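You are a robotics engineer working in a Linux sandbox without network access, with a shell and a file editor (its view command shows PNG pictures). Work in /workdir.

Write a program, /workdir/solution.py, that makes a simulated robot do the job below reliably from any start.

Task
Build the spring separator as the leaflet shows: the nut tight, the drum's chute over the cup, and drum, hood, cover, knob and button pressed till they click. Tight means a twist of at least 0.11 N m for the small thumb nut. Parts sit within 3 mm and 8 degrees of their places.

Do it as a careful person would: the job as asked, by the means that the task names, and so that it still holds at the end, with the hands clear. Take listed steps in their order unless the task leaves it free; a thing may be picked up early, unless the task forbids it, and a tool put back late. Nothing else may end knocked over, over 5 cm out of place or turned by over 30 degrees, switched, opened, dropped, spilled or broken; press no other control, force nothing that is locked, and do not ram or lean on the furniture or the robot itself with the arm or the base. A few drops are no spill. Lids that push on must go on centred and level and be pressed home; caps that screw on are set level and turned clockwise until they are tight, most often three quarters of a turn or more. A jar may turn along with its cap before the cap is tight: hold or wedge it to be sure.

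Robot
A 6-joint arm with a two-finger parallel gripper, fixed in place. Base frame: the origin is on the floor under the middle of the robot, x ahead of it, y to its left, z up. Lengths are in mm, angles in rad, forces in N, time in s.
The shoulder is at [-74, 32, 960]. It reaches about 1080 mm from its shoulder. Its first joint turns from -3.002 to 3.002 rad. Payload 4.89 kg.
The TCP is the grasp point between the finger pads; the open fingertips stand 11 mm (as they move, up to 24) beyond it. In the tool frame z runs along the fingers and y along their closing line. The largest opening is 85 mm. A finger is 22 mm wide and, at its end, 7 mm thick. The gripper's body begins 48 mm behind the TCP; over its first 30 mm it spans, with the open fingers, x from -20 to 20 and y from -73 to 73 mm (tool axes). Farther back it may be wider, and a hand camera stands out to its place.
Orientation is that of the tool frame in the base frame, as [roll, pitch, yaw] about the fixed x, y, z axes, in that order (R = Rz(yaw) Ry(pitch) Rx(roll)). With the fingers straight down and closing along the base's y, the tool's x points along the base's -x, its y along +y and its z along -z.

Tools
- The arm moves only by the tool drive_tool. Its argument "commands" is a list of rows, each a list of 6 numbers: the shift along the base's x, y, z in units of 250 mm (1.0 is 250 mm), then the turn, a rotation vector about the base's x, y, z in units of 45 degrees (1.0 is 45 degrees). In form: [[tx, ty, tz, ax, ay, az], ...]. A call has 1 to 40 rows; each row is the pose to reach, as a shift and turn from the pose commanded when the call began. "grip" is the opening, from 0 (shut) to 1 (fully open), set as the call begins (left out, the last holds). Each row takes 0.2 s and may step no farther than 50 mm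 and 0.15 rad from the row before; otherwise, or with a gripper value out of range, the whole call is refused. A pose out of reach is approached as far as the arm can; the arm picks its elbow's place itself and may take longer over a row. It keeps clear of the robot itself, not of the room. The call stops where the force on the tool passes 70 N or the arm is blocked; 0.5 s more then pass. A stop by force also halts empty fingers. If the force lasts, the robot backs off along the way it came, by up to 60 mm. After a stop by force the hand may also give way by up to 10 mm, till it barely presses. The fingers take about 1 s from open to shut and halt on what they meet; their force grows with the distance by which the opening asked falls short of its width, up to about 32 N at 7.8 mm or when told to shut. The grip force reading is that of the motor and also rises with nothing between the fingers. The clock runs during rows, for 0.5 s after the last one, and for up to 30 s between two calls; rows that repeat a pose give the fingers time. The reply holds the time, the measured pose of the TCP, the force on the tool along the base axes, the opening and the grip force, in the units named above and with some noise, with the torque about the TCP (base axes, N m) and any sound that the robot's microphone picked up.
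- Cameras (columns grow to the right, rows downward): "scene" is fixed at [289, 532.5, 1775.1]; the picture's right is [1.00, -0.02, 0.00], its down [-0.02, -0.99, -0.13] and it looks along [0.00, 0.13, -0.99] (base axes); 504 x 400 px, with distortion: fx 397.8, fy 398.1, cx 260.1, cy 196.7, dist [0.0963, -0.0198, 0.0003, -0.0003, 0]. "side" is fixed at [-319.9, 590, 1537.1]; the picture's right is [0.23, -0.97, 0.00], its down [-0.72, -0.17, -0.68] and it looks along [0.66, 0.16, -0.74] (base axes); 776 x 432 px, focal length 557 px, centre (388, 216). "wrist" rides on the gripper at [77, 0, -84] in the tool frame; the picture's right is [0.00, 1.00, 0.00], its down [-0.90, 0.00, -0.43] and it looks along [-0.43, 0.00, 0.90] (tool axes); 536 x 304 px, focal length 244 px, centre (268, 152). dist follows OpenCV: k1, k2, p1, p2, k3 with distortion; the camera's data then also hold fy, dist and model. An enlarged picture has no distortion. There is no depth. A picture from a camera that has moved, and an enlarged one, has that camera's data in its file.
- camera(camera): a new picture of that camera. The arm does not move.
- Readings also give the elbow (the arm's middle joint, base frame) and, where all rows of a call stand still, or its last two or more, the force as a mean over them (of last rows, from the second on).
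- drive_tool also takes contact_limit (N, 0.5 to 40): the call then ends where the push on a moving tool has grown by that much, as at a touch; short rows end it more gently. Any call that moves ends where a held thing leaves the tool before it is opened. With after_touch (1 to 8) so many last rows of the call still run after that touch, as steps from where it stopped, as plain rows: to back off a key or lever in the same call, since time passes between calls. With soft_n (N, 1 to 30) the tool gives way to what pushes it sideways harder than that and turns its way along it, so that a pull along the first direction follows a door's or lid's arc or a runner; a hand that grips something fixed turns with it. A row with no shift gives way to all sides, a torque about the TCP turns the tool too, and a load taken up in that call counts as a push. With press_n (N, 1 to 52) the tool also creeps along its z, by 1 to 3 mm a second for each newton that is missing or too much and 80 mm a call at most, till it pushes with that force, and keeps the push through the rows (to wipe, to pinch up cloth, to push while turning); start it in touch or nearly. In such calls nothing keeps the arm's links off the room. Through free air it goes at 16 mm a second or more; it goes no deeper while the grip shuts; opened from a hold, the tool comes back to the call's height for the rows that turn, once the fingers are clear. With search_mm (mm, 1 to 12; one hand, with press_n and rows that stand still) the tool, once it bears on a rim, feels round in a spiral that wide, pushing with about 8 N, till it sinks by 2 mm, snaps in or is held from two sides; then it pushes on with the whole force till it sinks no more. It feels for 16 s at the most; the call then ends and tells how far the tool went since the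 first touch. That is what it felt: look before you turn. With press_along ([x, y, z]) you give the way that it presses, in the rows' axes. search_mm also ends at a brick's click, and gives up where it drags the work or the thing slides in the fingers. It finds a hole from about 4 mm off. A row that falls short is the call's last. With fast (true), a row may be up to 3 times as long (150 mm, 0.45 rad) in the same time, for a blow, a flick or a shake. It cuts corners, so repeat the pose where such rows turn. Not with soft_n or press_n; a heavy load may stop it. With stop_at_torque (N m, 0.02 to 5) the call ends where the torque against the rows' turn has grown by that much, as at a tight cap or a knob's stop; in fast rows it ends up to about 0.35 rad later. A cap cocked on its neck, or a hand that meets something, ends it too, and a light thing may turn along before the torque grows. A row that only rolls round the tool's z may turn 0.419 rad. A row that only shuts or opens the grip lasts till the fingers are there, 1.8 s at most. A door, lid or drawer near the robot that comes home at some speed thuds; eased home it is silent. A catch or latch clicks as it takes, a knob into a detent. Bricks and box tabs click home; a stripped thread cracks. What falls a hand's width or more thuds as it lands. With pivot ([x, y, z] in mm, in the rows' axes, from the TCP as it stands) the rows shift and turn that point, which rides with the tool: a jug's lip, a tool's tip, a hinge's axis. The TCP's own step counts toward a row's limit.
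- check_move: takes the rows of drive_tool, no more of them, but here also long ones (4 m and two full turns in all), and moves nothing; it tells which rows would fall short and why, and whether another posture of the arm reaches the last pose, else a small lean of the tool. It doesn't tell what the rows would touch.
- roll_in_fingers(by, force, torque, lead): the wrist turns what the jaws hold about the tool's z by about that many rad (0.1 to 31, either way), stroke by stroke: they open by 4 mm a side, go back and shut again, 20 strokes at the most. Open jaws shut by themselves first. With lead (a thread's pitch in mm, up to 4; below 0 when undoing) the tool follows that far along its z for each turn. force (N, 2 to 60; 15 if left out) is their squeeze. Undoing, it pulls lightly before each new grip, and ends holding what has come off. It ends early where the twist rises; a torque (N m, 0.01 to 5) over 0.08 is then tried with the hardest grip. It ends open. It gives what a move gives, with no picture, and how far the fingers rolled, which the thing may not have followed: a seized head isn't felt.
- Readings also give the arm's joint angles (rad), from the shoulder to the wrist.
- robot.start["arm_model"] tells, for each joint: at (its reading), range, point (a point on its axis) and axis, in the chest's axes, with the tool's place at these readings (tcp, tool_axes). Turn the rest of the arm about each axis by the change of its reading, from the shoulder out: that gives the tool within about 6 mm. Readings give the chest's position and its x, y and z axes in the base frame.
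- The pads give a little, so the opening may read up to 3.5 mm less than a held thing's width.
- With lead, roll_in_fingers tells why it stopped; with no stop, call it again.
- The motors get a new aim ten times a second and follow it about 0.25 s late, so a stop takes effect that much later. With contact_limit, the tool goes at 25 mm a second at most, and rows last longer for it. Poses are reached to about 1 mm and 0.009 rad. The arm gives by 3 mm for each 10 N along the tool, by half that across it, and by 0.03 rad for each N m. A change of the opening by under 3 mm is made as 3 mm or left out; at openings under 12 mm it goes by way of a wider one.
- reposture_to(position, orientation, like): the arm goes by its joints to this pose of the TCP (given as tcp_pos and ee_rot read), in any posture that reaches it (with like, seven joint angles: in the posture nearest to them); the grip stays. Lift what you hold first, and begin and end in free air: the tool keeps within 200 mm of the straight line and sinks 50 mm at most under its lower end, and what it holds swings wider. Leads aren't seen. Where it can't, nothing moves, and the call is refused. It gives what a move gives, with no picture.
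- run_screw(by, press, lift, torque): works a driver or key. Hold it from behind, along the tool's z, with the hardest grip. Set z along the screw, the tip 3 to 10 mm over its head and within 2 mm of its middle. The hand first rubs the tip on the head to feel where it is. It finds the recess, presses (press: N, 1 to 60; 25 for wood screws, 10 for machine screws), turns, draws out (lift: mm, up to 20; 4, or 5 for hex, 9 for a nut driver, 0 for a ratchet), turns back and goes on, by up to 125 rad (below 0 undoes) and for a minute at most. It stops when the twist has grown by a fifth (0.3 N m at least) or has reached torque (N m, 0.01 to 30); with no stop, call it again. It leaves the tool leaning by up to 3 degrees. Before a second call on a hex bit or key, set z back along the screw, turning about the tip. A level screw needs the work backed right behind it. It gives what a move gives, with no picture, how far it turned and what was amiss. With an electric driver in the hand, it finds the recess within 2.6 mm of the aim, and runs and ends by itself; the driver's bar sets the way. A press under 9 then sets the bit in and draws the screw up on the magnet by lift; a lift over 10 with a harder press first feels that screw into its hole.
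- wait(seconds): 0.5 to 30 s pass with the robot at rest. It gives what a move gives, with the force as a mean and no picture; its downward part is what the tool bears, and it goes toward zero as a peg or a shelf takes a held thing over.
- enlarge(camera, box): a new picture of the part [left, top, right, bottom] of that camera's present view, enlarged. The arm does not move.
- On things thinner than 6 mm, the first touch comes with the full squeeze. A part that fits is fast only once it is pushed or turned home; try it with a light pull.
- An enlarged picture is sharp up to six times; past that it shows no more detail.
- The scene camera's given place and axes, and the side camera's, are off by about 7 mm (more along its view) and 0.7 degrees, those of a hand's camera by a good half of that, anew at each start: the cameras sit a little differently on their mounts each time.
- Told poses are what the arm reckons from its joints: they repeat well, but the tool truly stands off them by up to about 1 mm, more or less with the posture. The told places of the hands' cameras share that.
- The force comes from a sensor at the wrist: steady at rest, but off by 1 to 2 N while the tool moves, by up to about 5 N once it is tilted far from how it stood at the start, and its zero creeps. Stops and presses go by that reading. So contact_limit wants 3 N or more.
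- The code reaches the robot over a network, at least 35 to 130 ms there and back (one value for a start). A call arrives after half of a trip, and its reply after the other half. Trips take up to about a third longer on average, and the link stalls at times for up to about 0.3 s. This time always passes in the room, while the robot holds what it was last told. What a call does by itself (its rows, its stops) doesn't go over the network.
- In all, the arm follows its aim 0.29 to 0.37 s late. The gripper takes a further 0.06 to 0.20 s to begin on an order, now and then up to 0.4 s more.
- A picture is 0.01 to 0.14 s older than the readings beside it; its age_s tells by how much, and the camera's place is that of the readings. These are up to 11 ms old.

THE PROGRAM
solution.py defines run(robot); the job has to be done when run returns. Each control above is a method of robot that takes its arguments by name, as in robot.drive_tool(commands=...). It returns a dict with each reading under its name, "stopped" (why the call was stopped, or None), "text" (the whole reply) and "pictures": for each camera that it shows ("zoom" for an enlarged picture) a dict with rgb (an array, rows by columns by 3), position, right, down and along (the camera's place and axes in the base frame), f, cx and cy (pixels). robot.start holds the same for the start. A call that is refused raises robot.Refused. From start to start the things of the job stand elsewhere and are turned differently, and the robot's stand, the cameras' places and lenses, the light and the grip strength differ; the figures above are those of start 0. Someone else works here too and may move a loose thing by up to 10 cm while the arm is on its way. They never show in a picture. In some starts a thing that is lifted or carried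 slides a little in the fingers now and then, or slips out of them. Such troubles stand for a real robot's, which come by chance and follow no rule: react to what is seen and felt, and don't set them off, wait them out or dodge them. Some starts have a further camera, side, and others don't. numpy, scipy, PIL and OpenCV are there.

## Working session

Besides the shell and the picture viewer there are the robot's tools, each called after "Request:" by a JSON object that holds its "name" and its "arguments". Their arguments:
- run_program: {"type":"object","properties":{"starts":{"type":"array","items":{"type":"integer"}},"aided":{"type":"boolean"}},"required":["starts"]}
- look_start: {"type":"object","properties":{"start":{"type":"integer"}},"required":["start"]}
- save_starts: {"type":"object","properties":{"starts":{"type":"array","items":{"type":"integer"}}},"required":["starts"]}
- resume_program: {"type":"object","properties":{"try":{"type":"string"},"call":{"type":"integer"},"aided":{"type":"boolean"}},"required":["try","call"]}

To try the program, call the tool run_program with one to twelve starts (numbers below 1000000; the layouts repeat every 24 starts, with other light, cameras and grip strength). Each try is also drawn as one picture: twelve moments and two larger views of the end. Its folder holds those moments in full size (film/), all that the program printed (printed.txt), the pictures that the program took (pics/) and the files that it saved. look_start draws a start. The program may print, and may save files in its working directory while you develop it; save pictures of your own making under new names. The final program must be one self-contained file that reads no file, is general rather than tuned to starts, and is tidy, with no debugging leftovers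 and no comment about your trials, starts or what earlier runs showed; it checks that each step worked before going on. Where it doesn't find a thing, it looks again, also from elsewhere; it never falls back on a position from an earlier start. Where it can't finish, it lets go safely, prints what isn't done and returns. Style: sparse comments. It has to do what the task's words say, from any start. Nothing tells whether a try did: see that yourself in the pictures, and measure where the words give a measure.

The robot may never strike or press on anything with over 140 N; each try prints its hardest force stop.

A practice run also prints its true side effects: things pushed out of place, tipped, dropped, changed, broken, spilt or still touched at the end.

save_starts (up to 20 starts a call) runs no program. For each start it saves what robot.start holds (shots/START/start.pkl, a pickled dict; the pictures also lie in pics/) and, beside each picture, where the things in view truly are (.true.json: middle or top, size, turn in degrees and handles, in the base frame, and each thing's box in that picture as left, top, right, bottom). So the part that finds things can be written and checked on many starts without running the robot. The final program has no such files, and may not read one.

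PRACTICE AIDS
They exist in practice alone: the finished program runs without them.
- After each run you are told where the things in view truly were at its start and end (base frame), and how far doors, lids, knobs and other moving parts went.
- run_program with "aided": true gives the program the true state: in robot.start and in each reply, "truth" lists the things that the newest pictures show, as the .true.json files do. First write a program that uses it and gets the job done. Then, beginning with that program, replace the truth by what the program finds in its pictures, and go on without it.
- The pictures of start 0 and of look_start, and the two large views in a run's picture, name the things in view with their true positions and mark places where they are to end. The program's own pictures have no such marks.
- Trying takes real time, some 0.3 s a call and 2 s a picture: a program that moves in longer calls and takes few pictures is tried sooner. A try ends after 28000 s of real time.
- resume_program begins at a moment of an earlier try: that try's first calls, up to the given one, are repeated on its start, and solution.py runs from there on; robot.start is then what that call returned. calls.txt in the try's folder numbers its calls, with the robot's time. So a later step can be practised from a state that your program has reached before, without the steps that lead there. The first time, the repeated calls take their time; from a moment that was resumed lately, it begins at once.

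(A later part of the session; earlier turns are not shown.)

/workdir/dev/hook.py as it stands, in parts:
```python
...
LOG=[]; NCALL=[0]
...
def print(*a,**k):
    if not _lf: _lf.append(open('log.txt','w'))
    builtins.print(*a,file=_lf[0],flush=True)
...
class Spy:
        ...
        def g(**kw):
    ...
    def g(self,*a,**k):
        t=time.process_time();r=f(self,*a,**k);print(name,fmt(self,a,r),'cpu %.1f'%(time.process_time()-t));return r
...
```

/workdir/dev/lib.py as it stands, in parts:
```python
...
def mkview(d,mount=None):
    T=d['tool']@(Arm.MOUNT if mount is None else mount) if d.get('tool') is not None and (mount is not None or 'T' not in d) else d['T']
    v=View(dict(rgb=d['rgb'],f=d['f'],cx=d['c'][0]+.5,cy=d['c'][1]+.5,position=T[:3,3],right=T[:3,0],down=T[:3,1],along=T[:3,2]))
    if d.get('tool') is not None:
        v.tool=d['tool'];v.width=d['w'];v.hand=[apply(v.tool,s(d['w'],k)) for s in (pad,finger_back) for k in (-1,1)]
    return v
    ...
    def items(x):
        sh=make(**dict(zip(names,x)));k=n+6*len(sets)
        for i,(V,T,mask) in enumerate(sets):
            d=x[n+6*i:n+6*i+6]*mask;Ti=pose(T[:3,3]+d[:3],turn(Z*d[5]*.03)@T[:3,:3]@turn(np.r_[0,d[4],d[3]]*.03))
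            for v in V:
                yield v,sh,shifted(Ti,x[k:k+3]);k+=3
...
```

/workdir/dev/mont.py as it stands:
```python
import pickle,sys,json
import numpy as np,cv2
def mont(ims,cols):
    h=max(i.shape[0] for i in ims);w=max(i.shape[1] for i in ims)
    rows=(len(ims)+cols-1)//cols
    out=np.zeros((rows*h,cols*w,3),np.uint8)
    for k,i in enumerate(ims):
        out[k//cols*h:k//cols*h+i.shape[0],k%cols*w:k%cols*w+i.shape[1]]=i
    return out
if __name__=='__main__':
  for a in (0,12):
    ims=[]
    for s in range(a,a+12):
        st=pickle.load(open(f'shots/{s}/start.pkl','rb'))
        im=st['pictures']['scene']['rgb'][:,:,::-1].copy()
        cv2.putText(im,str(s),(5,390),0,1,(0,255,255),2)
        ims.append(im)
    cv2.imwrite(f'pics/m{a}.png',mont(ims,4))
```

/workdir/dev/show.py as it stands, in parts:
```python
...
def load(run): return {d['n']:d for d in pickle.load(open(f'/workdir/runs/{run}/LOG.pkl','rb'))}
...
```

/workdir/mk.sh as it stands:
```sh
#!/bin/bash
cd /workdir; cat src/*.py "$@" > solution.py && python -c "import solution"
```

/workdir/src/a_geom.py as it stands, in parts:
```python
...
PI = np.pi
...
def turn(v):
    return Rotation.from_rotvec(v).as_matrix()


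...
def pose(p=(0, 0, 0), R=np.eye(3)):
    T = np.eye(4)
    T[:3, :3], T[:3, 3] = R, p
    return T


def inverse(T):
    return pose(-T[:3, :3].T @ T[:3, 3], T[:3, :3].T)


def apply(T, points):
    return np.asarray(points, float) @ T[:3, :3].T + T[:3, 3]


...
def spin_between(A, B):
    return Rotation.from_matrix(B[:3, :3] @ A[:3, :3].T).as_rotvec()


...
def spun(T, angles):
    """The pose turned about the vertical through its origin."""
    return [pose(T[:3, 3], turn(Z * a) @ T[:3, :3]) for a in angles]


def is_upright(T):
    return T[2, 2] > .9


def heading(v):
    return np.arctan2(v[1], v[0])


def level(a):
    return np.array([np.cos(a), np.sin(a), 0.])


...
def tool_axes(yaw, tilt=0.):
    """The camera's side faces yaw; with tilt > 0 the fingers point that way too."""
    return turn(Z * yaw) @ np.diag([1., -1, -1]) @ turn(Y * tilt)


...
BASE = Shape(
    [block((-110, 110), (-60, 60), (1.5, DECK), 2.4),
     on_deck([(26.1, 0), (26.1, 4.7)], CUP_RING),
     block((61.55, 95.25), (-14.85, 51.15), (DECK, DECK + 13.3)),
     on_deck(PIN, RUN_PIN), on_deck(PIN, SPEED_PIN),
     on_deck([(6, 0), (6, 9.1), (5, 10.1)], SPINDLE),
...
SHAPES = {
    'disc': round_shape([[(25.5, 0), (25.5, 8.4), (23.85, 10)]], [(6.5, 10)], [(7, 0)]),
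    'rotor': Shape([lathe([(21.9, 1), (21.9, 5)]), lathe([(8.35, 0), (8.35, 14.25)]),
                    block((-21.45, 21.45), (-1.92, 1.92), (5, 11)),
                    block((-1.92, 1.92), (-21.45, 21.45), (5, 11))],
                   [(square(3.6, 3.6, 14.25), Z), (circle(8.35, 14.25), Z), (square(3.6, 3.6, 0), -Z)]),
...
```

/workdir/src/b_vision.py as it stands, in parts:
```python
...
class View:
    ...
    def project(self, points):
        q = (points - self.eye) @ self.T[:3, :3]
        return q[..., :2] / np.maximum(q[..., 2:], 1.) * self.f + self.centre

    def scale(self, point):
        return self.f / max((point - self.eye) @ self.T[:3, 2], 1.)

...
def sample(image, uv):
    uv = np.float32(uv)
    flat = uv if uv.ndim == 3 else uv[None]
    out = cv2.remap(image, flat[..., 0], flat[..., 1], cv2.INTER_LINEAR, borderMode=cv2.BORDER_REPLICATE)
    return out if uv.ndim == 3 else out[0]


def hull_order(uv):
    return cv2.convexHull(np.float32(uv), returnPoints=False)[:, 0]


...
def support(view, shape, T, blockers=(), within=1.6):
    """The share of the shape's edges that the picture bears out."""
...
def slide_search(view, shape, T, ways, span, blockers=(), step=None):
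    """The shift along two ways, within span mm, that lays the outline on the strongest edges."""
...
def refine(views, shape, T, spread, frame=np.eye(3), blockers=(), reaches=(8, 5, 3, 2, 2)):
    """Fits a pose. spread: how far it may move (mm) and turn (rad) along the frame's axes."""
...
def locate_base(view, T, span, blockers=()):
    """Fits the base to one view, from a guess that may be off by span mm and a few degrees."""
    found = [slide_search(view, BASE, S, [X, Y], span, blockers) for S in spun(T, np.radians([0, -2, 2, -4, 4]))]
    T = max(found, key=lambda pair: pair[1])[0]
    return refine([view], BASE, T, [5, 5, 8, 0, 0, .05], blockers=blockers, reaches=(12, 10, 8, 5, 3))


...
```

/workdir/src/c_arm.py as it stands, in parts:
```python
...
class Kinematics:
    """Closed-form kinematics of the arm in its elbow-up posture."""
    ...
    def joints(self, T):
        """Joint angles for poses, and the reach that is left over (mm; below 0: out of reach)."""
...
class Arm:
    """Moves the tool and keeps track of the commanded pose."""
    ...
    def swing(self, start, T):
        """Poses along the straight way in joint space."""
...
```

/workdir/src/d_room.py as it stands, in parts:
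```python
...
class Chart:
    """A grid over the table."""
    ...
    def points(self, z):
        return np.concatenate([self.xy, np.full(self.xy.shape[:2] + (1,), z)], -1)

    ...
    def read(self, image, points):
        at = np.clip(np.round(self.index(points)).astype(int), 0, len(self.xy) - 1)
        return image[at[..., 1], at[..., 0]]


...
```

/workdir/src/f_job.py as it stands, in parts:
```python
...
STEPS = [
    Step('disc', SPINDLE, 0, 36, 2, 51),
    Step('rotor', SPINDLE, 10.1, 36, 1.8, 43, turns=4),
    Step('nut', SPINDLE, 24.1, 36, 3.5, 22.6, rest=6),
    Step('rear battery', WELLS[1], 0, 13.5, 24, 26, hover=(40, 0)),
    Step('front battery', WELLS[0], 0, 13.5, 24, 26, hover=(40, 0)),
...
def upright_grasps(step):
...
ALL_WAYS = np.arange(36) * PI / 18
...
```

```bash
cd /workdir && cat > dev/e5.py <<'E'
def run(robot):
    arm=Arm(robot);T0=arm.aim;shown=0
    for z,tilt in ((780,0),(1040,0),(780,.8)):
        print('z',z,'tilt',tilt)
        for r in (300,380,460,540,620):
            line=''
            for h in range(-90,151,15):
                a=np.radians(h);T=pose(np.r_[(arm.kin.origin+level(a)*r)[:2],z],tool_axes(a+PI,-tilt))
                row=[float(v) for v in np.r_[(T[:3,3]-T0[:3,3])/250,spin_between(T0,T)/(PI/4)]]
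                mid=arm.swing(T0,T)[3::4]
                rows=[[float(v) for v in np.r_[(P[:3,3]-T0[:3,3])/250,spin_between(T0,P)/(PI/4)]] for P in mid]+[row]
                try: rep=robot.check_move(commands=rows)
                except robot.Refused as e: line+=' R';continue
                t=rep['text']
                bad='row %d'%len(rows) in t or 'to %d'%len(rows) in t
                if shown<3 and 'body' in t or shown==0: shown+=1;print({k:v for k,v in rep.items()})
                line+=' '+('B' if 'body' in t and bad else 'b' if 'body' in t else 'x' if bad else '.')
            print(r,line)
E
./mk.sh dev/e5.py
```

```text
(no output)
```

Request:
{"name": "run_program", "arguments": {"starts": [3,15], "aided": true}}

```text
start 3: the program ran to its end; ended at 20 s after 255 calls; force stops 0; side effects: none; picture: runs/015_start3/film.png
truly, at the start (base frame, mm): separator base middle [205.0, 745.0, 779.0], turned 0.0 degrees; floor disc middle [240.0, 859.0, 745.0], turned 131.0 degrees; rotor middle [75.0, 593.0, 747.0], turned 61.0 degrees; catch cup middle [443.0, 647.0, 758.0], turned 75.0 degrees; baffle ring middle [16.0, 692.0, 749.0], turned -108.0 degrees; hopper middle [124.0, 880.0, 758.0], turned 6.0 degrees; battery middle [301.0, 620.0, 765.0], turned -111.0 degrees; battery middle [399.0, 578.0, 765.0], turned -3.0 degrees; small thumb nut middle [190.0, 645.0, 747.0], turned 117.0 degrees; separator drum middle [-5.0, 795.0, 765.0], turned -157.0 degrees; drum hood middle [-14.0, 604.0, 750.0], turned 175.0 degrees; battery cover middle [396.0, 808.0, 761.0], turned -78.0 degrees; speed knob middle [185.0, 577.0, 749.0], turned -163.0 degrees; run button middle [254.0, 592.0, 747.0], turned -143.0 degrees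; locating pin middle [524.0, 624.0, 764.0], turned 0.0 degrees; locating pin middle [566.0, 624.0, 764.0], turned 0.0 degrees
truly, at the end (base frame, mm): separator base middle [205.0, 745.0, 779.0], turned 0.0 degrees; floor disc middle [240.0, 859.0, 745.0], turned 131.0 degrees; rotor middle [75.0, 593.0, 747.0], turned 61.0 degrees; catch cup middle [443.0, 647.0, 758.0], turned 75.0 degrees; baffle ring middle [16.0, 692.0, 749.0], turned -108.0 degrees; hopper middle [124.0, 880.0, 758.0], turned 6.0 degrees; battery middle [301.0, 620.0, 765.0], turned -111.0 degrees; battery middle [399.0, 578.0, 765.0], turned -3.0 degrees; small thumb nut middle [190.0, 645.0, 747.0], turned 117.0 degrees; separator drum middle [-5.0, 795.0, 765.0], turned -157.0 degrees; drum hood middle [-14.0, 604.0, 750.0], turned 175.0 degrees; battery cover middle [396.0, 808.0, 761.0], turned -78.0 degrees; speed knob middle [185.0, 577.0, 749.0], turned -163.0 degrees; run button middle [254.0, 592.0, 747.0], turned -143.0 degrees; locating pin middle [524.0, 624.0, 764.0], turned 0.0 degrees; locating pin middle [566.0, 624.0, 764.0], turned 0.0 degrees
], 'size': [43.0, 43.0, 14.0], 'yaw': 61.0, 'tilt': 0, 'foot_top_z': [740.0, 754.0]}, {'name': 'catch cup', 'centre': [443.0, 647.0, 758.0], 'size': [44.0, 44.0, 36.0], 'yaw': 75.0, 'tilt': 0, 'foot_top_z': [740.0, 776.0]}, {'name': 'baffle ring', 'centre': [16.0, 692.0, 749.0], 'size': [59.0, 59.0, 18.0], 'yaw': -108.0, 'tilt': 0, 'foot_top_z': [740.0, 758.0]}, {'name': 'hopper', 'centre': [124.0, 880.0, 758.0], 'size': [50.0, 50.0, 37.0], 'yaw': 6.0, 'tilt': 0, 'foot_top_z': [740.0, 777.0]}, {'name': 'battery', 'centre': [301.0, 620.0, 765.0], 'size': [26.0, 26.0, 50.0], 'yaw': -111.0, 'tilt': 0, 'foot_top_z': [740.0, 790.0]},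 {'name': 'battery', 'centre': [399.0, 578.0, 765.0], 'size': [26.0, 26.0, 50.0], 'yaw': -3.0, 'tilt': 0, 'foot_top_z': [740.0, 790.0]}, {'name': 'small thumb nut', 'centre': [190.0, 645.0, 747.0], 'size': [23.0, 23.0, 14.0], 'yaw': 117.0, 'tilt': 0, 'foot_top_z': [740.0, 754.0]}, {'name': 'separator drum', 'centre': [-5.0, 795.0, 765.0], 'size': [83.0, 60.0, 72.0], 'yaw': -157.0, 'tilt': 90, 'foot_top_z': [722.0, 809.0]}, {'name': 'drum hood', 'centre': [-14.0, 604.0, 750.0], 'size': [59.0, 59.0, 20.0], 'yaw': 175.0, 'tilt': 0, 'foot_top_z': [740.0, 760.0]}, {'name': 'battery cover', 'centre': [396.0, 808.0, 761.0], 'size': [42.0, 74.0, 54.0], 'yaw': -78.0, 'tilt': 90, 'foot_top_z': [740.0, 782.0]}, {'name': 'speed knob', 'centre': [185.0, 577.0, 749.0], 'size': [22.0, 22.0, 18.0], 'yaw': -163.0, 'tilt': 0, 'foot_top_z': [740.0, 758.0]}, {'name': 'run button', 'centre': [254.0, 592.0, 747.0], 'size': [17.0, 17.0, 15.0], 'yaw': -143.0, 'tilt': 0, 'foot_top_z': [740.0, 755.0]}, {'name': 'locating pin', 'centre': [524.0, 624.0, 764.0], 'size': [14.0, 14.0, 38.0], 'yaw': 0.0, 'tilt': 0, 'foot_top_z': [745.0, 783.0]}, {'name': 'locating pin', 'centre': [566.0, 624.0, 764.0], 'size': [14.0, 14.0, 38.0], 'yaw': 0.0, 'tilt': 0, 'foot_top_z': [745.0, 783.0]}], 'pictures': {}}
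380  B . . . . . . . . . . . . . . . b
460  . . . . . . . . . . . . . . . . b
540  . . . . . . . . . . . . . . . . B
620  . . . . . . . . . . . . . . . . b
z 1040 tilt 0
300  B . . . . . . . . . b b b b b b b
380  b . . . . . . . . . . B b b b b b
460  . . . . . . . . . . . . . . B b b
540  . . . . . . . . . . . . . . . . b
620  . . . . . . . . . . . . . . . . b
z 780 tilt 0.8
300  b b b b b b b b b b b b b b b b b
380  b b b b b b b B b b b b b b b b b
460  b . . . . . . . . . . . . . . . .
540  . . . . . . . . . . . . . . . . b
620  . . . . . . . . . . . . . . . . B

start 15: the program ran to its end; ended at 18 s after 255 calls; force stops 0; side effects: none; picture: runs/015_start15/film.png
truly, at the start (base frame, mm): separator base middle [746.0, 3.0, 779.0], turned -101.0 degrees; floor disc middle [583.0, 133.0, 745.0], turned -95.0 degrees; rotor middle [619.0, 9.0, 747.0], turned -57.0 degrees; catch cup middle [601.0, -144.0, 758.0], turned 152.0 degrees; baffle ring middle [709.0, 198.0, 749.0], turned -74.0 degrees; hopper middle [877.0, 31.0, 758.0], turned -121.0 degrees; battery middle [859.0, -230.0, 765.0], turned -6.0 degrees; battery middle [909.0, -177.0, 765.0], turned -136.0 degrees; small thumb nut middle [803.0, 172.0, 747.0], turned 120.0 degrees; separator drum middle [900.0, 157.0, 765.0], turned -7.0 degrees; drum hood middle [584.0, 211.0, 750.0], turned -92.0 degrees; battery cover middle [779.0, -234.0, 761.0], turned 0.0 degrees; speed knob middle [796.0, -165.0, 749.0], turned 162.0 degrees; run button middle [630.0, -55.0, 747.0], turned 49.0 degrees; locating pin middle [624.0, -324.0, 764.0], turned -90.0 degrees; locating pin middle [624.0, -366.0, 764.0], turned -90.0 degrees
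truly, at the end (base frame, mm): separator base middle [746.0, 3.0, 779.0], turned -101.0 degrees; floor disc middle [583.0, 133.0, 745.0], turned -95.0 degrees; rotor middle [619.0, 9.0, 747.0], turned -57.0 degrees; catch cup middle [601.0, -144.0, 758.0], turned 152.0 degrees; baffle ring middle [709.0, 198.0, 749.0], turned -74.0 degrees; hopper middle [877.0, 31.0, 758.0], turned -121.0 degrees; battery middle [859.0, -230.0, 765.0], turned -6.0 degrees; battery middle [909.0, -177.0, 765.0], turned -136.0 degrees; small thumb nut middle [803.0, 172.0, 747.0], turned 120.0 degrees; separator drum middle [900.0, 157.0, 765.0], turned -7.0 degrees; drum hood middle [584.0, 211.0, 750.0], turned -92.0 degrees; battery cover middle [779.0, -234.0, 761.0], turned 0.0 degrees; speed knob middle [796.0, -165.0, 749.0], turned 162.0 degrees; run button middle [630.0, -55.0, 747.0], turned 49.0 degrees; locating pin middle [624.0, -324.0, 764.0], turned -90.0 degrees; locating pin middle [624.0, -366.0, 764.0], turned -90.0 degrees
: [43.0, 43.0, 14.0], 'yaw': -57.0, 'tilt': 0, 'foot_top_z': [740.0, 754.0]}, {'name': 'catch cup', 'centre': [601.0, -144.0, 758.0], 'size': [44.0, 44.0, 36.0], 'yaw': 152.0, 'tilt': 0, 'foot_top_z': [740.0, 776.0]}, {'name': 'baffle ring', 'centre': [709.0, 198.0, 749.0], 'size': [59.0, 59.0, 18.0], 'yaw': -74.0, 'tilt': 0, 'foot_top_z': [740.0, 758.0]}, {'name': 'hopper', 'centre': [877.0, 31.0, 758.0], 'size': [50.0, 50.0, 37.0], 'yaw': -121.0, 'tilt': 0, 'foot_top_z': [740.0, 777.0]}, {'name': 'battery', 'centre': [859.0, -230.0, 765.0], 'size': [26.0, 26.0, 50.0], 'yaw': -6.0, 'tilt': 0, 'foot_top_z': [740.0, 790.0]}, {'name': 'battery', 'centre': [909.0, -177.0, 765.0], 'size': [26.0, 26.0, 50.0], 'yaw': -136.0, 'tilt': 0, 'foot_top_z':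 [740.0, 790.0]}, {'name': 'small thumb nut', 'centre': [803.0, 172.0, 747.0], 'size': [23.0, 23.0, 14.0], 'yaw': 120.0, 'tilt': 0, 'foot_top_z': [740.0, 754.0]}, {'name': 'separator drum', 'centre': [900.0, 157.0, 765.0], 'size': [83.0, 60.0, 72.0], 'yaw': -7.0, 'tilt': 90, 'foot_top_z': [722.0, 809.0]}, {'name': 'drum hood', 'centre': [584.0, 211.0, 750.0], 'size': [59.0, 59.0, 20.0], 'yaw': -92.0, 'tilt': 0, 'foot_top_z': [740.0, 760.0]}, {'name': 'battery cover', 'centre': [779.0, -234.0, 761.0], 'size': [42.0, 74.0, 54.0], 'yaw': 0.0, 'tilt': 90, 'foot_top_z': [740.0, 782.0]}, {'name': 'speed knob', 'centre': [796.0, -165.0, 749.0], 'size': [22.0, 22.0, 18.0], 'yaw': 162.0, 'tilt': 0, 'foot_top_z': [740.0, 758.0]}, {'name': 'run button', 'centre': [630.0, -55.0, 747.0], 'size': [17.0, 17.0, 15.0], 'yaw': 49.0, 'tilt': 0, 'foot_top_z': [740.0, 755.0]}, {'name': 'locating pin', 'centre': [624.0, -324.0, 764.0], 'size': [14.0, 14.0, 38.0], 'yaw': -90.0, 'tilt': 0, 'foot_top_z': [745.0, 783.0]}, {'name': 'locating pin', 'centre': [624.0, -366.0, 764.0], 'size': [14.0, 14.0, 38.0], 'yaw': -90.0, 'tilt': 0, 'foot_top_z': [745.0, 783.0]}], 'pictures': {}}
380  B . . . . . . . . . . . . . . . B
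460  . . . . . . . . . . . . . . . . B
540  . . . . . . . . . . . . . . . . B
620  . . . . . . . . . . . . . . . . b
z 1040 tilt 0
300  b . . . . . . . . . B b b b b b b
380  b . . . . . . . . . . B b b b b b
460  . . . . . . . . . . . . . . B b b
540  . . . . . . . . . . . . . . . . b
620  . . . . . . . . . . . . . . . . b
z 780 tilt 0.8
300  b b b b b b b b b b b b b b b b b
380  b b b b b b b b b b b b b b b b b
460  b . . . . . . . . . . . . . . . .
540  . . . . . . . . . . . . . . . . B
620  . . . . . . . . . . . . . . . . b
```

```bash
cd /workdir && cat > dev/sets.py <<'E'
exec(open('/workdir/dev/lib.py').read())
NAMES={'floor disc':'disc','rotor':'rotor','catch cup':'cup','baffle ring':'ring','hopper':'hopper','battery':'battery','small thumb nut':'nut','separator drum':'drum','drum hood':'hood','battery cover':'cover','speed knob':'knob','run button':'button'}
def true_poses(truth,table=739.5):
    out=[];base=None
    for t in truth:
        c=np.array(t['centre']);yaw=np.radians(t['yaw']);k=NAMES.get(t['name'])
        if t['name']=='separator base': base=pose(np.r_[c[:2],table],turn(Z*yaw))
        if not k: continue
        R=turn(Z*yaw)
        if t['tilt']>45: R=turn(Z*yaw)@turn(Y*np.radians(22.5))@turn(X*PI/2) if k=='drum' else turn(Z*(yaw+PI))@turn(Y*PI/2)
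        out.append((k,pose(c-R@[11.6*(k=='drum'),0,SHAPES[k].height/2]+Z*(table-740),R)))
    return base,out
if __name__=='__main__':
    S={}
    for run in sorted(glob.glob('/workdir/runs/01[34]_*')):
        L=pickle.load(open(run+'/LOG.pkl','rb'))
        P=[d for d in L if d['who'][-1]=='photos'];W=[d for d in L if d['who'][-1]=='wristphotos']
        if len(P)<10: continue
        S[run.split('/')[-1]]=dict(scene=P,wrist=W,first=L[0])
    pickle.dump(S,open('/workdir/dev/sets.pkl','wb'));print(list(S))
    ims=[]
    for k in list(S)[::3]:
        base,parts=true_poses(S[k]['scene'][0]['truth'])
        ch=Chart(base[:3,3],450,1.3);pts=ch.points(745.);im=np.zeros(pts.shape,np.uint8);best=np.full(pts.shape[:2],-1e9)
        for d in S[k]['scene'][1:]:
            v=mkview(d);uv=v.project(pts);m=np.minimum(uv,v.size-uv).min(-1);sel=(m>0)&(m>best);best[sel]=m[sel];im[sel]=sample(v.rgb,uv)[sel]
        ims.append(im[::-1,:,::-1].copy());print(k,v.scale(base[:3,3]),v.size)
    cv2.imwrite('/workdir/pics/v.png',mont(ims,3))
E
python dev/sets.py
```

```text
['013_start10', '013_start11', '013_start2', '013_start4', '013_start8', '013_start9', '014_start1', '014_start12', '014_start13', '014_start14', '014_start15', '014_start16', '014_start17', '014_start3', '014_start6', '014_start7']
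013_start10 1.173807451262607 [504 396]
013_start4 1.134915140271524 [504 396]
014_start1 1.155695266993288 [504 396]
014_start14 1.1334684225008103 [504 396]
014_start17 1.1535004938225226 [504 396]
014_start7 1.1977786696481598 [504 396]
```

View /workdir/pics/v.png

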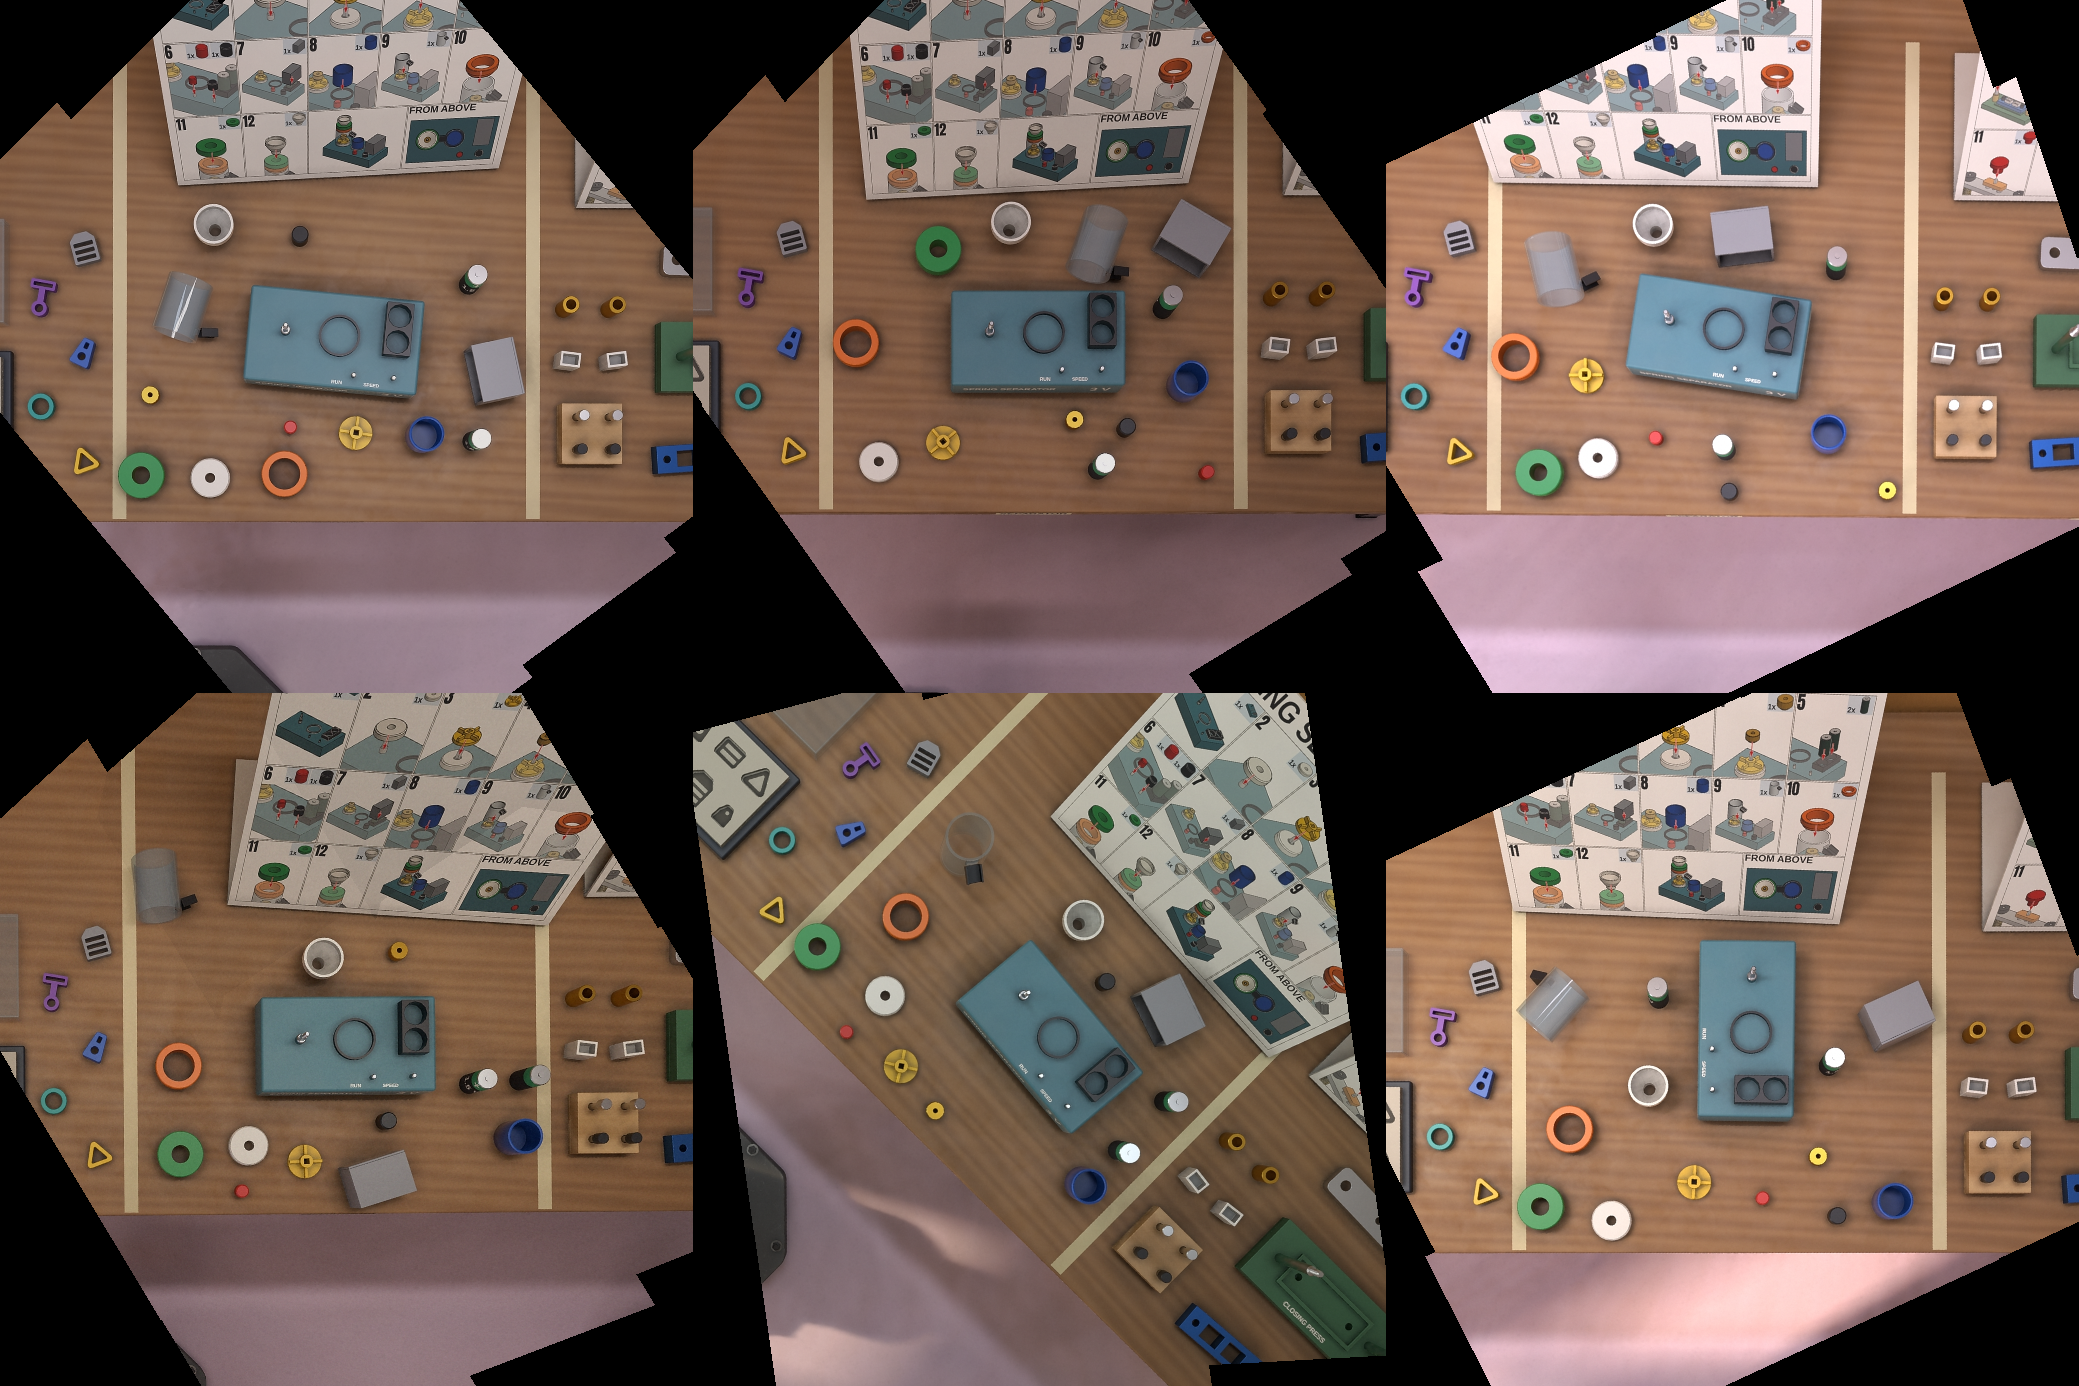

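```bash
cd /workdir && python - <<'E'
exec(open('/workdir/dev/sets.py').read().split("if __name__")[0])
ims=[]
for n in range(32):
    s=pickle.load(open(f'shots/{n}/start.pkl','rb'));kin=Kinematics(s)
    t=json.load(open(f'shots/{n}/pics/000_scene.true.json'))['things']
    b,parts=true_poses(t)
    sp=[]
    for nm in ('disc','nut','rear battery','knob','cover','drum','hopper'):
        st=next(x for x in STEPS if x.name==nm);g=upright_grasps(st)[0]
        sp.append(max(kin.joints(T@g.T)[1] for T in spun(b@st.home,ALL_WAYS)))
    print(n,b[:2,3],'%.0f'%np.degrees(heading(b[:3,0])),np.round(sp),'parts far',[(k,int(np.linalg.norm(P[:2,3]-kin.origin[:2]))) for k,P in parts if np.linalg.norm(P[:2,3]-kin.origin[:2])>900])
    if n in (7,31): ims.append(cv2.resize(s['pictures']['scene']['rgb'][:,:,::-1],None,fx=2,fy=2))
print(kin.upper,kin.fore,kin.link,kin.hand,kin.side,kin.range)
cv2.imwrite('pics/v.png',mont(ims,2))
E
```

```text
0 [305. 745.] 0 [151. 147.  75. 149.  91. 144. 130.] parts far [('cover', 996), ('button', 923)]
1 [328. 806.] -8 [77. 73. 19. 95. 35. 71. 58.] parts far [('hopper', 961), ('battery', 992), ('drum', 923), ('cover', 956)]
2 [550. 513.] -46 [204. 199. 174. 254. 192. 196. 181.] parts far []
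3 [205. 745.] 0 [168. 164. 108. 185. 125. 161. 147.] parts far []
4 [205. 745.] 0 [168. 164. 108. 185. 125. 161. 147.] parts far [('drum', 930), ('cover', 916)]
5 [484. 468.] -37 [290. 285. 243. 321. 260. 282. 264.] parts far []
6 [611. 443.] -47 [213. 208. 168. 247. 186. 206. 190.] parts far []
7 [324. 860.] -91 [-39. -42.  84. 109.  90. -44. -55.] parts far [('battery', 921), ('battery', 901), ('cover', 1005)]
8 [198. 689.] -3 [222. 217. 168. 245. 185. 214. 198.] parts far []
9 [130. 673.] -6 [239. 234. 204. 284. 221. 231. 215.] parts far [('cover', 1000)]
10 [260. 761.] -5 [139. 135.  82. 159.  99. 132. 118.] parts far [('hopper', 909), ('battery', 923), ('knob', 915)]
11 [331. 710.] 2 [180. 176.  95. 165. 110. 173. 158.] parts far [('battery', 924), ('nut', 968)]
12 [672. 453.] -45 [163. 159. 109. 186. 126. 156. 141.] parts far [('drum', 931), ('cover', 951)]
13 [268. 716.] -7 [180. 176. 124. 201. 141. 173. 158.] parts far [('hopper', 913), ('cover', 972)]
14 [305. 695.] 0 [200. 195. 121. 194. 137. 192. 177.] parts far [('drum', 934)]
15 [746.   3.] -101 [218. 213. 210. 290. 227. 210. 194.] parts far []
16 [ 528. -470.] -134 [254. 249. 216. 296. 233. 246. 229.] parts far []
17 [629. 342.] -50 [262. 257. 206. 283. 223. 254. 236.] parts far []
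18 [389. 594.] -45 [220. 215. 224. 303. 241. 212. 196.] parts far []
19 [305. 695.] 0 [200. 195. 121. 194. 137. 192. 177.] parts far [('cover', 903)]
20 [305. 745.] 0 [151. 147.  75. 149.  91. 144. 130.] parts far [('hopper', 996), ('cover', 917)]
21 [205. 795.] 0 [118. 114.  60. 137.  77. 112.  98.] parts far [('disc', 916), ('hopper', 975), ('battery', 904), ('cover', 966)]
22 [648. 395.] -57 [207. 202. 174. 254. 191. 199. 183.] parts far []
23 [255. 745.] 0 [161. 157.  93. 168. 110. 154. 140.] parts far [('rotor', 913), ('hopper', 901), ('cover', 966)]
24 [305. 745.] 0 [151. 147.  75. 148.  91. 144. 130.] parts far [('cover', 996), ('button', 923)]
25 [328. 806.] -8 [77. 73. 19. 96. 36. 71. 58.] parts far [('hopper', 961), ('battery', 992), ('drum', 922), ('cover', 956)]
26 [550. 514.] -46 [203. 198. 174. 254. 191. 196. 180.] parts far []
27 [205. 745.] 0 [169. 164. 109. 185. 125. 162. 147.] parts far []
28 [205. 745.] 0 [168. 164. 108. 185. 125. 161. 147.] parts far [('drum', 930), ('cover', 916)]
29 [484. 468.] -37 [290. 285. 242. 321. 260. 281. 263.] parts far []
30 [611. 443.] -47 [213. 209. 168. 247. 186. 206. 190.] parts far []
31 [324. 860.] -91 [-39. -42.  84. 109.  90. -44. -55.] parts far [('battery', 921), ('battery', 901), ('cover', 1005)]
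424.96507240124475 392.0461407336335 99.99380000000001 242.02236 133.98198 [[-2.97  2.97]
 [-1.66  1.95]
 [ 0.03  2.86]
 [-1.15  4.76]
 [-2.97  2.97]
 [-3.05  3.05]]
```

View /workdir/pics/v.png

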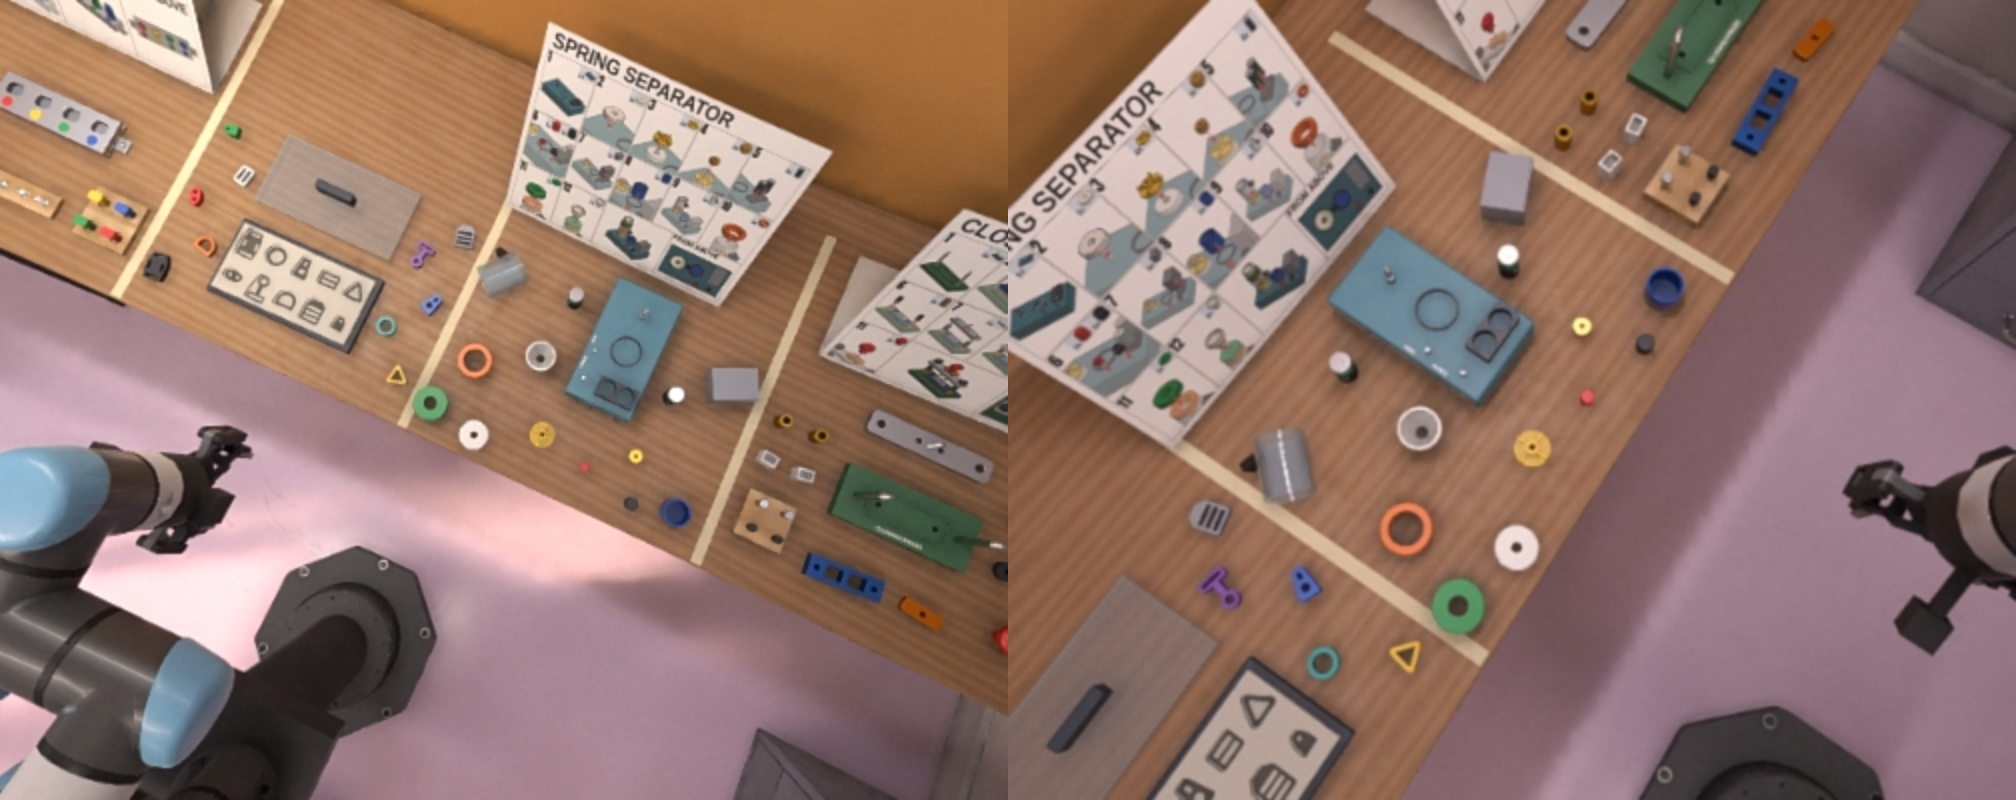

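```bash
cd /workdir && cat > dev/t_col.py <<'E'
exec(open('/workdir/dev/sets.py').read().split("if __name__")[0])
import collections
S=pickle.load(open('/workdir/dev/sets.pkl','rb'))
def tints(rgb):
    l=np.log(cv2.GaussianBlur(rgb.astype(np.float32),(0,0),.8)+8)
    return np.stack([l[...,0]-l[...,1],l[...,2]-l[...,1],l.mean(-1)],-1)
def woodof(t):
    p=t[::4,::4].reshape(-1,3);w=np.array([.33,-.28])
    for r in (.12,.09,.06,.05):
        k=np.linalg.norm(p[:,:2]-w,axis=1)<r
        if k.sum()<20: return None
        w=np.median(p[k,:2],0)
    return np.median(p[k],0)
def sil(v,sh,T,er=2):
    m=np.zeros(v.rgb.shape[:2],np.uint8)
    for s in [*sh.solids,*sh.clear]:
        uv=v.project(apply(T,s));cv2.fillConvexPoly(m,np.int32(np.round(uv[hull_order(uv)])),1)
    return cv2.erode(m,np.ones((2*er+1,)*2))>0
if __name__=='__main__':
  px=collections.defaultdict(list);W=[]
  rng=np.random.default_rng(0)
  for k,s in S.items():
    base,parts=true_poses(s['scene'][0]['truth'])
    V=[mkview(d) for d in s['scene'][1:]]
    B=locate_base(V[4],base,30);C=base@inverse(B)
    for v in V: v.T=C@v.T;v.t=tints(v.rgb);v.w=woodof(v.t)
    W.append(V[4].w);print(k,V[4].w,B[:3,3]-base[:3,3],'%.2f'%support(V[4],BASE,base),end=' | ')
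    for n,T in parts+[('base',base)]:
        sh=BASE if n=='base' else SHAPES[n]
        v=max(V,key=lambda v:np.minimum(v.project(T[:3,3]),v.size-v.project(T[:3,3])).min())
        T=refine([v],sh,slide_search(v,sh,T,[X,Y],6)[0],[2,2,0,0,0,.05],reaches=(3,2))
        print(n[:3],'%.2f'%support(v,sh,T,within=1.),end=' ')
        p=v.t[sil(v,sh,T)]-v.w;px[n+('' if is_upright(T) else ' lying')].append(p[rng.integers(len(p),size=150)])
    print()
  pickle.dump(px,open('/workdir/dev/px.pkl','wb'))
  for n,p in px.items():
    m=np.array([np.median(x,0) for x in p]);a=np.vstack(p)
    print('%-12s'%n,np.median(a,0),'between',m.std(0),'q15',np.percentile(a,15,0),'q85',np.percentile(a,85,0))
E
python dev/t_col.py
```

```text
013_start10 [ 0.26 -0.23  4.7 ] [-17.95   2.77  -7.09] 0.96 | dis 1.00 rot 1.00 cup 0.94 rin 1.00 hop 0.97 bat 0.77 bat 0.77 nut 0.62 dru 0.67 hoo 0.99 cov 0.84 kno 0.80 but 0.59 bas 0.92 
013_start11 [ 0.29 -0.29  4.97] [13.52  7.49 11.22] 0.93 | dis 0.98 rot 0.95 cup 0.97 rin 1.00 hop 0.96 bat 0.79 bat 0.77 nut 0.91 dru 0.77 hoo 1.00 cov 0.98 kno 0.84 but 0.83 bas 0.86 
013_start2 [ 0.27 -0.23  4.97] [-4.85 -4.99  5.45] 0.95 | dis 1.00 rot 1.00 cup 0.95 rin 1.00 hop 0.97 bat 0.84 bat 0.86 nut 0.70 dru 0.60 hoo 0.99 cov 0.86 kno 1.00 but 0.68 bas 0.92 
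013_start4 [ 0.31 -0.26  4.52] [-5.03  1.54 -5.55] 0.97 | dis 0.97 rot 0.98 cup 0.96 rin 0.98 hop 0.97 bat 0.84 bat 0.76 nut 0.29 dru 0.57 hoo 0.95 cov 0.84 kno 0.95 but 0.64 bas 0.95 
013_start8 [ 0.26 -0.25  4.66] [-9.93 -1.1  11.07] 0.97 | dis 1.00 rot 1.00 cup 0.96 rin 1.00 hop 0.90 bat 0.79 bat 0.82 nut 0.79 dru 0.93 hoo 0.93 cov 0.90 kno 0.64 but 0.64 bas 0.91 
013_start9 [ 0.21 -0.16  4.95] [-15.81  -1.59  -2.66] 0.94 | dis 0.75 rot 1.00 cup 0.97 rin 1.00 hop 0.96 bat 0.81 bat 0.80 nut 0.79 dru 0.70 hoo 1.00 cov 0.98 kno 0.85 but 0.78 bas 0.91 
014_start1 [ 0.28 -0.2   4.93] [-14.93   7.7   -3.85] 0.96 | dis 0.83 rot 1.00 cup 0.94 rin 1.00 hop 0.97 bat 0.84 bat 0.90 nut 0.72 dru 0.74 hoo 0.98 cov 0.73 kno 0.80 but 0.62 bas 0.90 
014_start12 [ 0.28 -0.27  4.48] [-9.08  2.96 10.58] 0.96 | dis 1.00 rot 1.00 cup 0.97 rin 0.96 hop 0.92 bat 0.87 bat 0.80 nut 0.73 dru 0.83 hoo 0.94 cov 0.75 kno 0.78 but 0.64 bas 0.92 
014_start13 [ 0.23 -0.22  4.92] [-1.32 12.8   3.05] 0.95 | dis 0.97 rot 1.00 cup 0.97 rin 0.95 hop 0.97 bat 0.78 bat 0.80 nut 0.74 dru 0.68 hoo 0.89 cov 0.84 kno 1.00 but 0.76 bas 0.92 
014_start14 [ 0.29 -0.32  4.6 ] [ -7.07 -11.54  -5.91] 0.96 | dis 0.95 rot 1.00 cup 0.96 rin 1.00 hop 0.96 bat 0.86 bat 0.81 nut 0.90 dru 0.59 hoo 1.00 cov 0.77 kno 0.91 but 0.56 bas 0.93 
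014_start15 [ 0.29 -0.29  4.81] [13.31  9.89  7.82] 0.96 | dis 0.98 rot 1.00 cup 0.96 rin 1.00 hop 0.97 bat 0.83 bat 0.88 nut 0.81 dru 0.88 hoo 0.83 cov 0.92 kno 0.86 but 0.65 bas 0.90 
014_start16 [ 0.27 -0.25  4.83] [ 12.35 -10.93 -16.47] 0.97 | dis 0.75 rot 0.89 cup 0.94 rin 0.98 hop 0.97 bat 0.84 bat 0.79 nut 0.70 dru 0.73 hoo 0.91 cov 0.78 kno 0.87 but 0.65 bas 0.92 
014_start17 [ 0.22 -0.26  4.56] [5.98 0.99 3.64] 0.93 | dis 0.98 rot 1.00 cup 0.97 rin 0.99 hop 0.95 bat 0.78 bat 0.80 nut 0.93 dru 0.94 hoo 0.87 cov 0.84 kno 0.82 but 0.55 bas 0.91 
014_start3 [ 0.22 -0.24  5.06] [10.47 11.52 -9.51] 0.92 | dis 0.89 rot 0.85 cup 0.93 rin 0.99 hop 0.97 bat 0.83 bat 0.87 nut 0.91 dru 0.66 hoo 0.92 cov 0.70 kno 1.00 but 0.70 bas 0.90 
014_start6 [ 0.21 -0.19  4.96] [ 0.42 -7.25  6.16] 0.96 | dis 0.96 rot 0.98 cup 0.96 rin 0.92 hop 0.97 bat 0.86 bat 0.76 nut 0.88 dru 0.64 hoo 0.90 cov 0.95 kno 1.00 but 0.82 bas 0.92 
014_start7 [ 0.29 -0.26  4.8 ] [15.34  3.08  7.88] 0.95 | dis 1.00 rot 1.00 cup 0.98 rin 1.00 hop 0.91 bat 0.80 bat 0.74 nut 0.66 dru 0.75 hoo 0.79 cov 0.87 kno 0.91 but 0.56 bas 0.89 
disc         [-0.23  0.22  0.63] between [0.02 0.02 0.06] q15 [-0.25  0.19  0.51] q85 [-0.21  0.24  0.69]
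rotor        [-0.06 -0.47  0.19] between [0.01 0.09 0.05] q15 [-0.09 -0.62 -0.04] q85 [-0.04 -0.35  0.3 ]
cup          [-0.46  0.74 -0.38] between [0.08 0.09 0.1 ] q15 [-0.9   0.54 -0.99] q85 [-0.28  0.99 -0.15]
ring         [ 0.18 -0.09 -0.15] between [0.07 0.1  0.13] q15 [-0.   -0.28 -0.54] q85 [0.33 0.08 0.19]
hopper       [-0.22  0.22  0.29] between [0.01 0.02 0.02] q15 [-0.24  0.19  0.1 ] q85 [-0.19  0.25  0.49]
battery      [-0.24  0.23  0.34] between [0.04 0.03 0.37] q15 [-0.42  0.07 -1.01] q85 [-0.15  0.28  0.7 ]
nut          [-0.12 -0.51  0.34] between [0.09 0.25 0.18] q15 [-0.22 -0.7  -0.12] q85 [ 0.01 -0.23  0.5 ]
drum lying   [-0.25  0.28  0.13] between [0.03 0.03 0.07] q15 [-0.29  0.22 -0.04] q85 [-0.18  0.32  0.24]
hood         [-0.73 -0.1   0.01] between [0.09 0.05 0.05] q15 [-0.85 -0.17 -0.5 ] q85 [-0.59 -0.05  0.05]
cover lying  [-0.24  0.3   0.33] between [0.01 0.01 0.03] q15 [-0.26  0.27 -0.19] q85 [-0.21  0.32  0.37]
knob         [-0.23  0.29 -0.4 ] between [0.02 0.02 0.13] q15 [-0.25  0.21 -0.86] q85 [-0.13  0.31 -0.18]
button       [0.58 0.24 0.04] between [0.1  0.01 0.07] q15 [ 0.47  0.19 -0.18] q85 [0.73 0.26 0.14]
base         [-0.49  0.33  0.13] between [0.03 0.01 0.02] q15 [-0.55  0.31 -0.18] q85 [-0.41  0.35  0.17]
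drum         [-0.09  0.11 -0.08] between [0.   0.   0.02] q15 [-0.16  0.04 -0.14] q85 [-0.01  0.18  0.  ]
```

```bash
cd /workdir && cat > dev/t_col2.py <<'E'
exec(open('/workdir/dev/t_col.py').read().split("if __name__")[0])
px=pickle.load(open('/workdir/dev/px.pkl','rb'));px={'s '+k:v for k,v in px.items()}
px=collections.defaultdict(list,px);rng=np.random.default_rng(0);ws=[]
for run in sorted(glob.glob('/workdir/runs/01[34]_*')):
    for d in pickle.load(open(run+'/LOG.pkl','rb')):
        if d['who'][-1] not in('inspect','calibrate') or not d['fits'] or d['fits'][-1][3]<.7: continue
        k,T,bl,s=d['fits'][-1];v=mkview(d);t=tints(v.rgb);w=woodof(t)
        if w is None or k=='?': continue
        ws.append(w);m=sil(v,BASE if k=='base' else SHAPES[k],T,3)
        for h in v.hand:
            uv=v.project(h);mm=np.zeros(m.shape,np.uint8);cv2.fillConvexPoly(mm,np.int32(uv[hull_order(uv)]),1);m&=mm==0
        p=t[m]-w;px['w '+k+('' if is_upright(T) else ' lying')].append(p[rng.integers(len(p),size=100)])
        p=t[~m&(np.linalg.norm((t-w)[...,:2],axis=2)<.25)]-w;px['w wood'].append(p[rng.integers(len(p),size=20)])
ws=np.array(ws);print(np.percentile(ws,[0,5,50,95,100],0))
for n in sorted(px,key=lambda n:n[2:]):
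    a=np.vstack(px[n])+[.235,-.24,0]
    if n[2:] in('ring','hood','disc'): a=a[np.linalg.norm(a[:,:2]-[.235,-.24],axis=1)>.2]
    q=np.percentile(a,[10,50,90],0).T
    print('%-14s'%n,'u',q[0],'v',q[1],'l',q[2])
E
python dev/t_col2.py
```

```text
Traceback (most recent call last):
  File "/workdir/dev/t_col2.py", line 1, in <module>
    exec(open('/workdir/dev/t_col.py').read().split("if __name__")[0])
    ~~~~^^^^^^^^^^^^^^^^^^^^^^^^^^^^^^^^^^^^^^^^^^^^^^^^^^^^^^^^^^^^^^
  File "<string>", line 1
    exec(open('/workdir/dev/sets.py').read().split("
                                                   ^
SyntaxError: unterminated string literal (detected at line 1)
```

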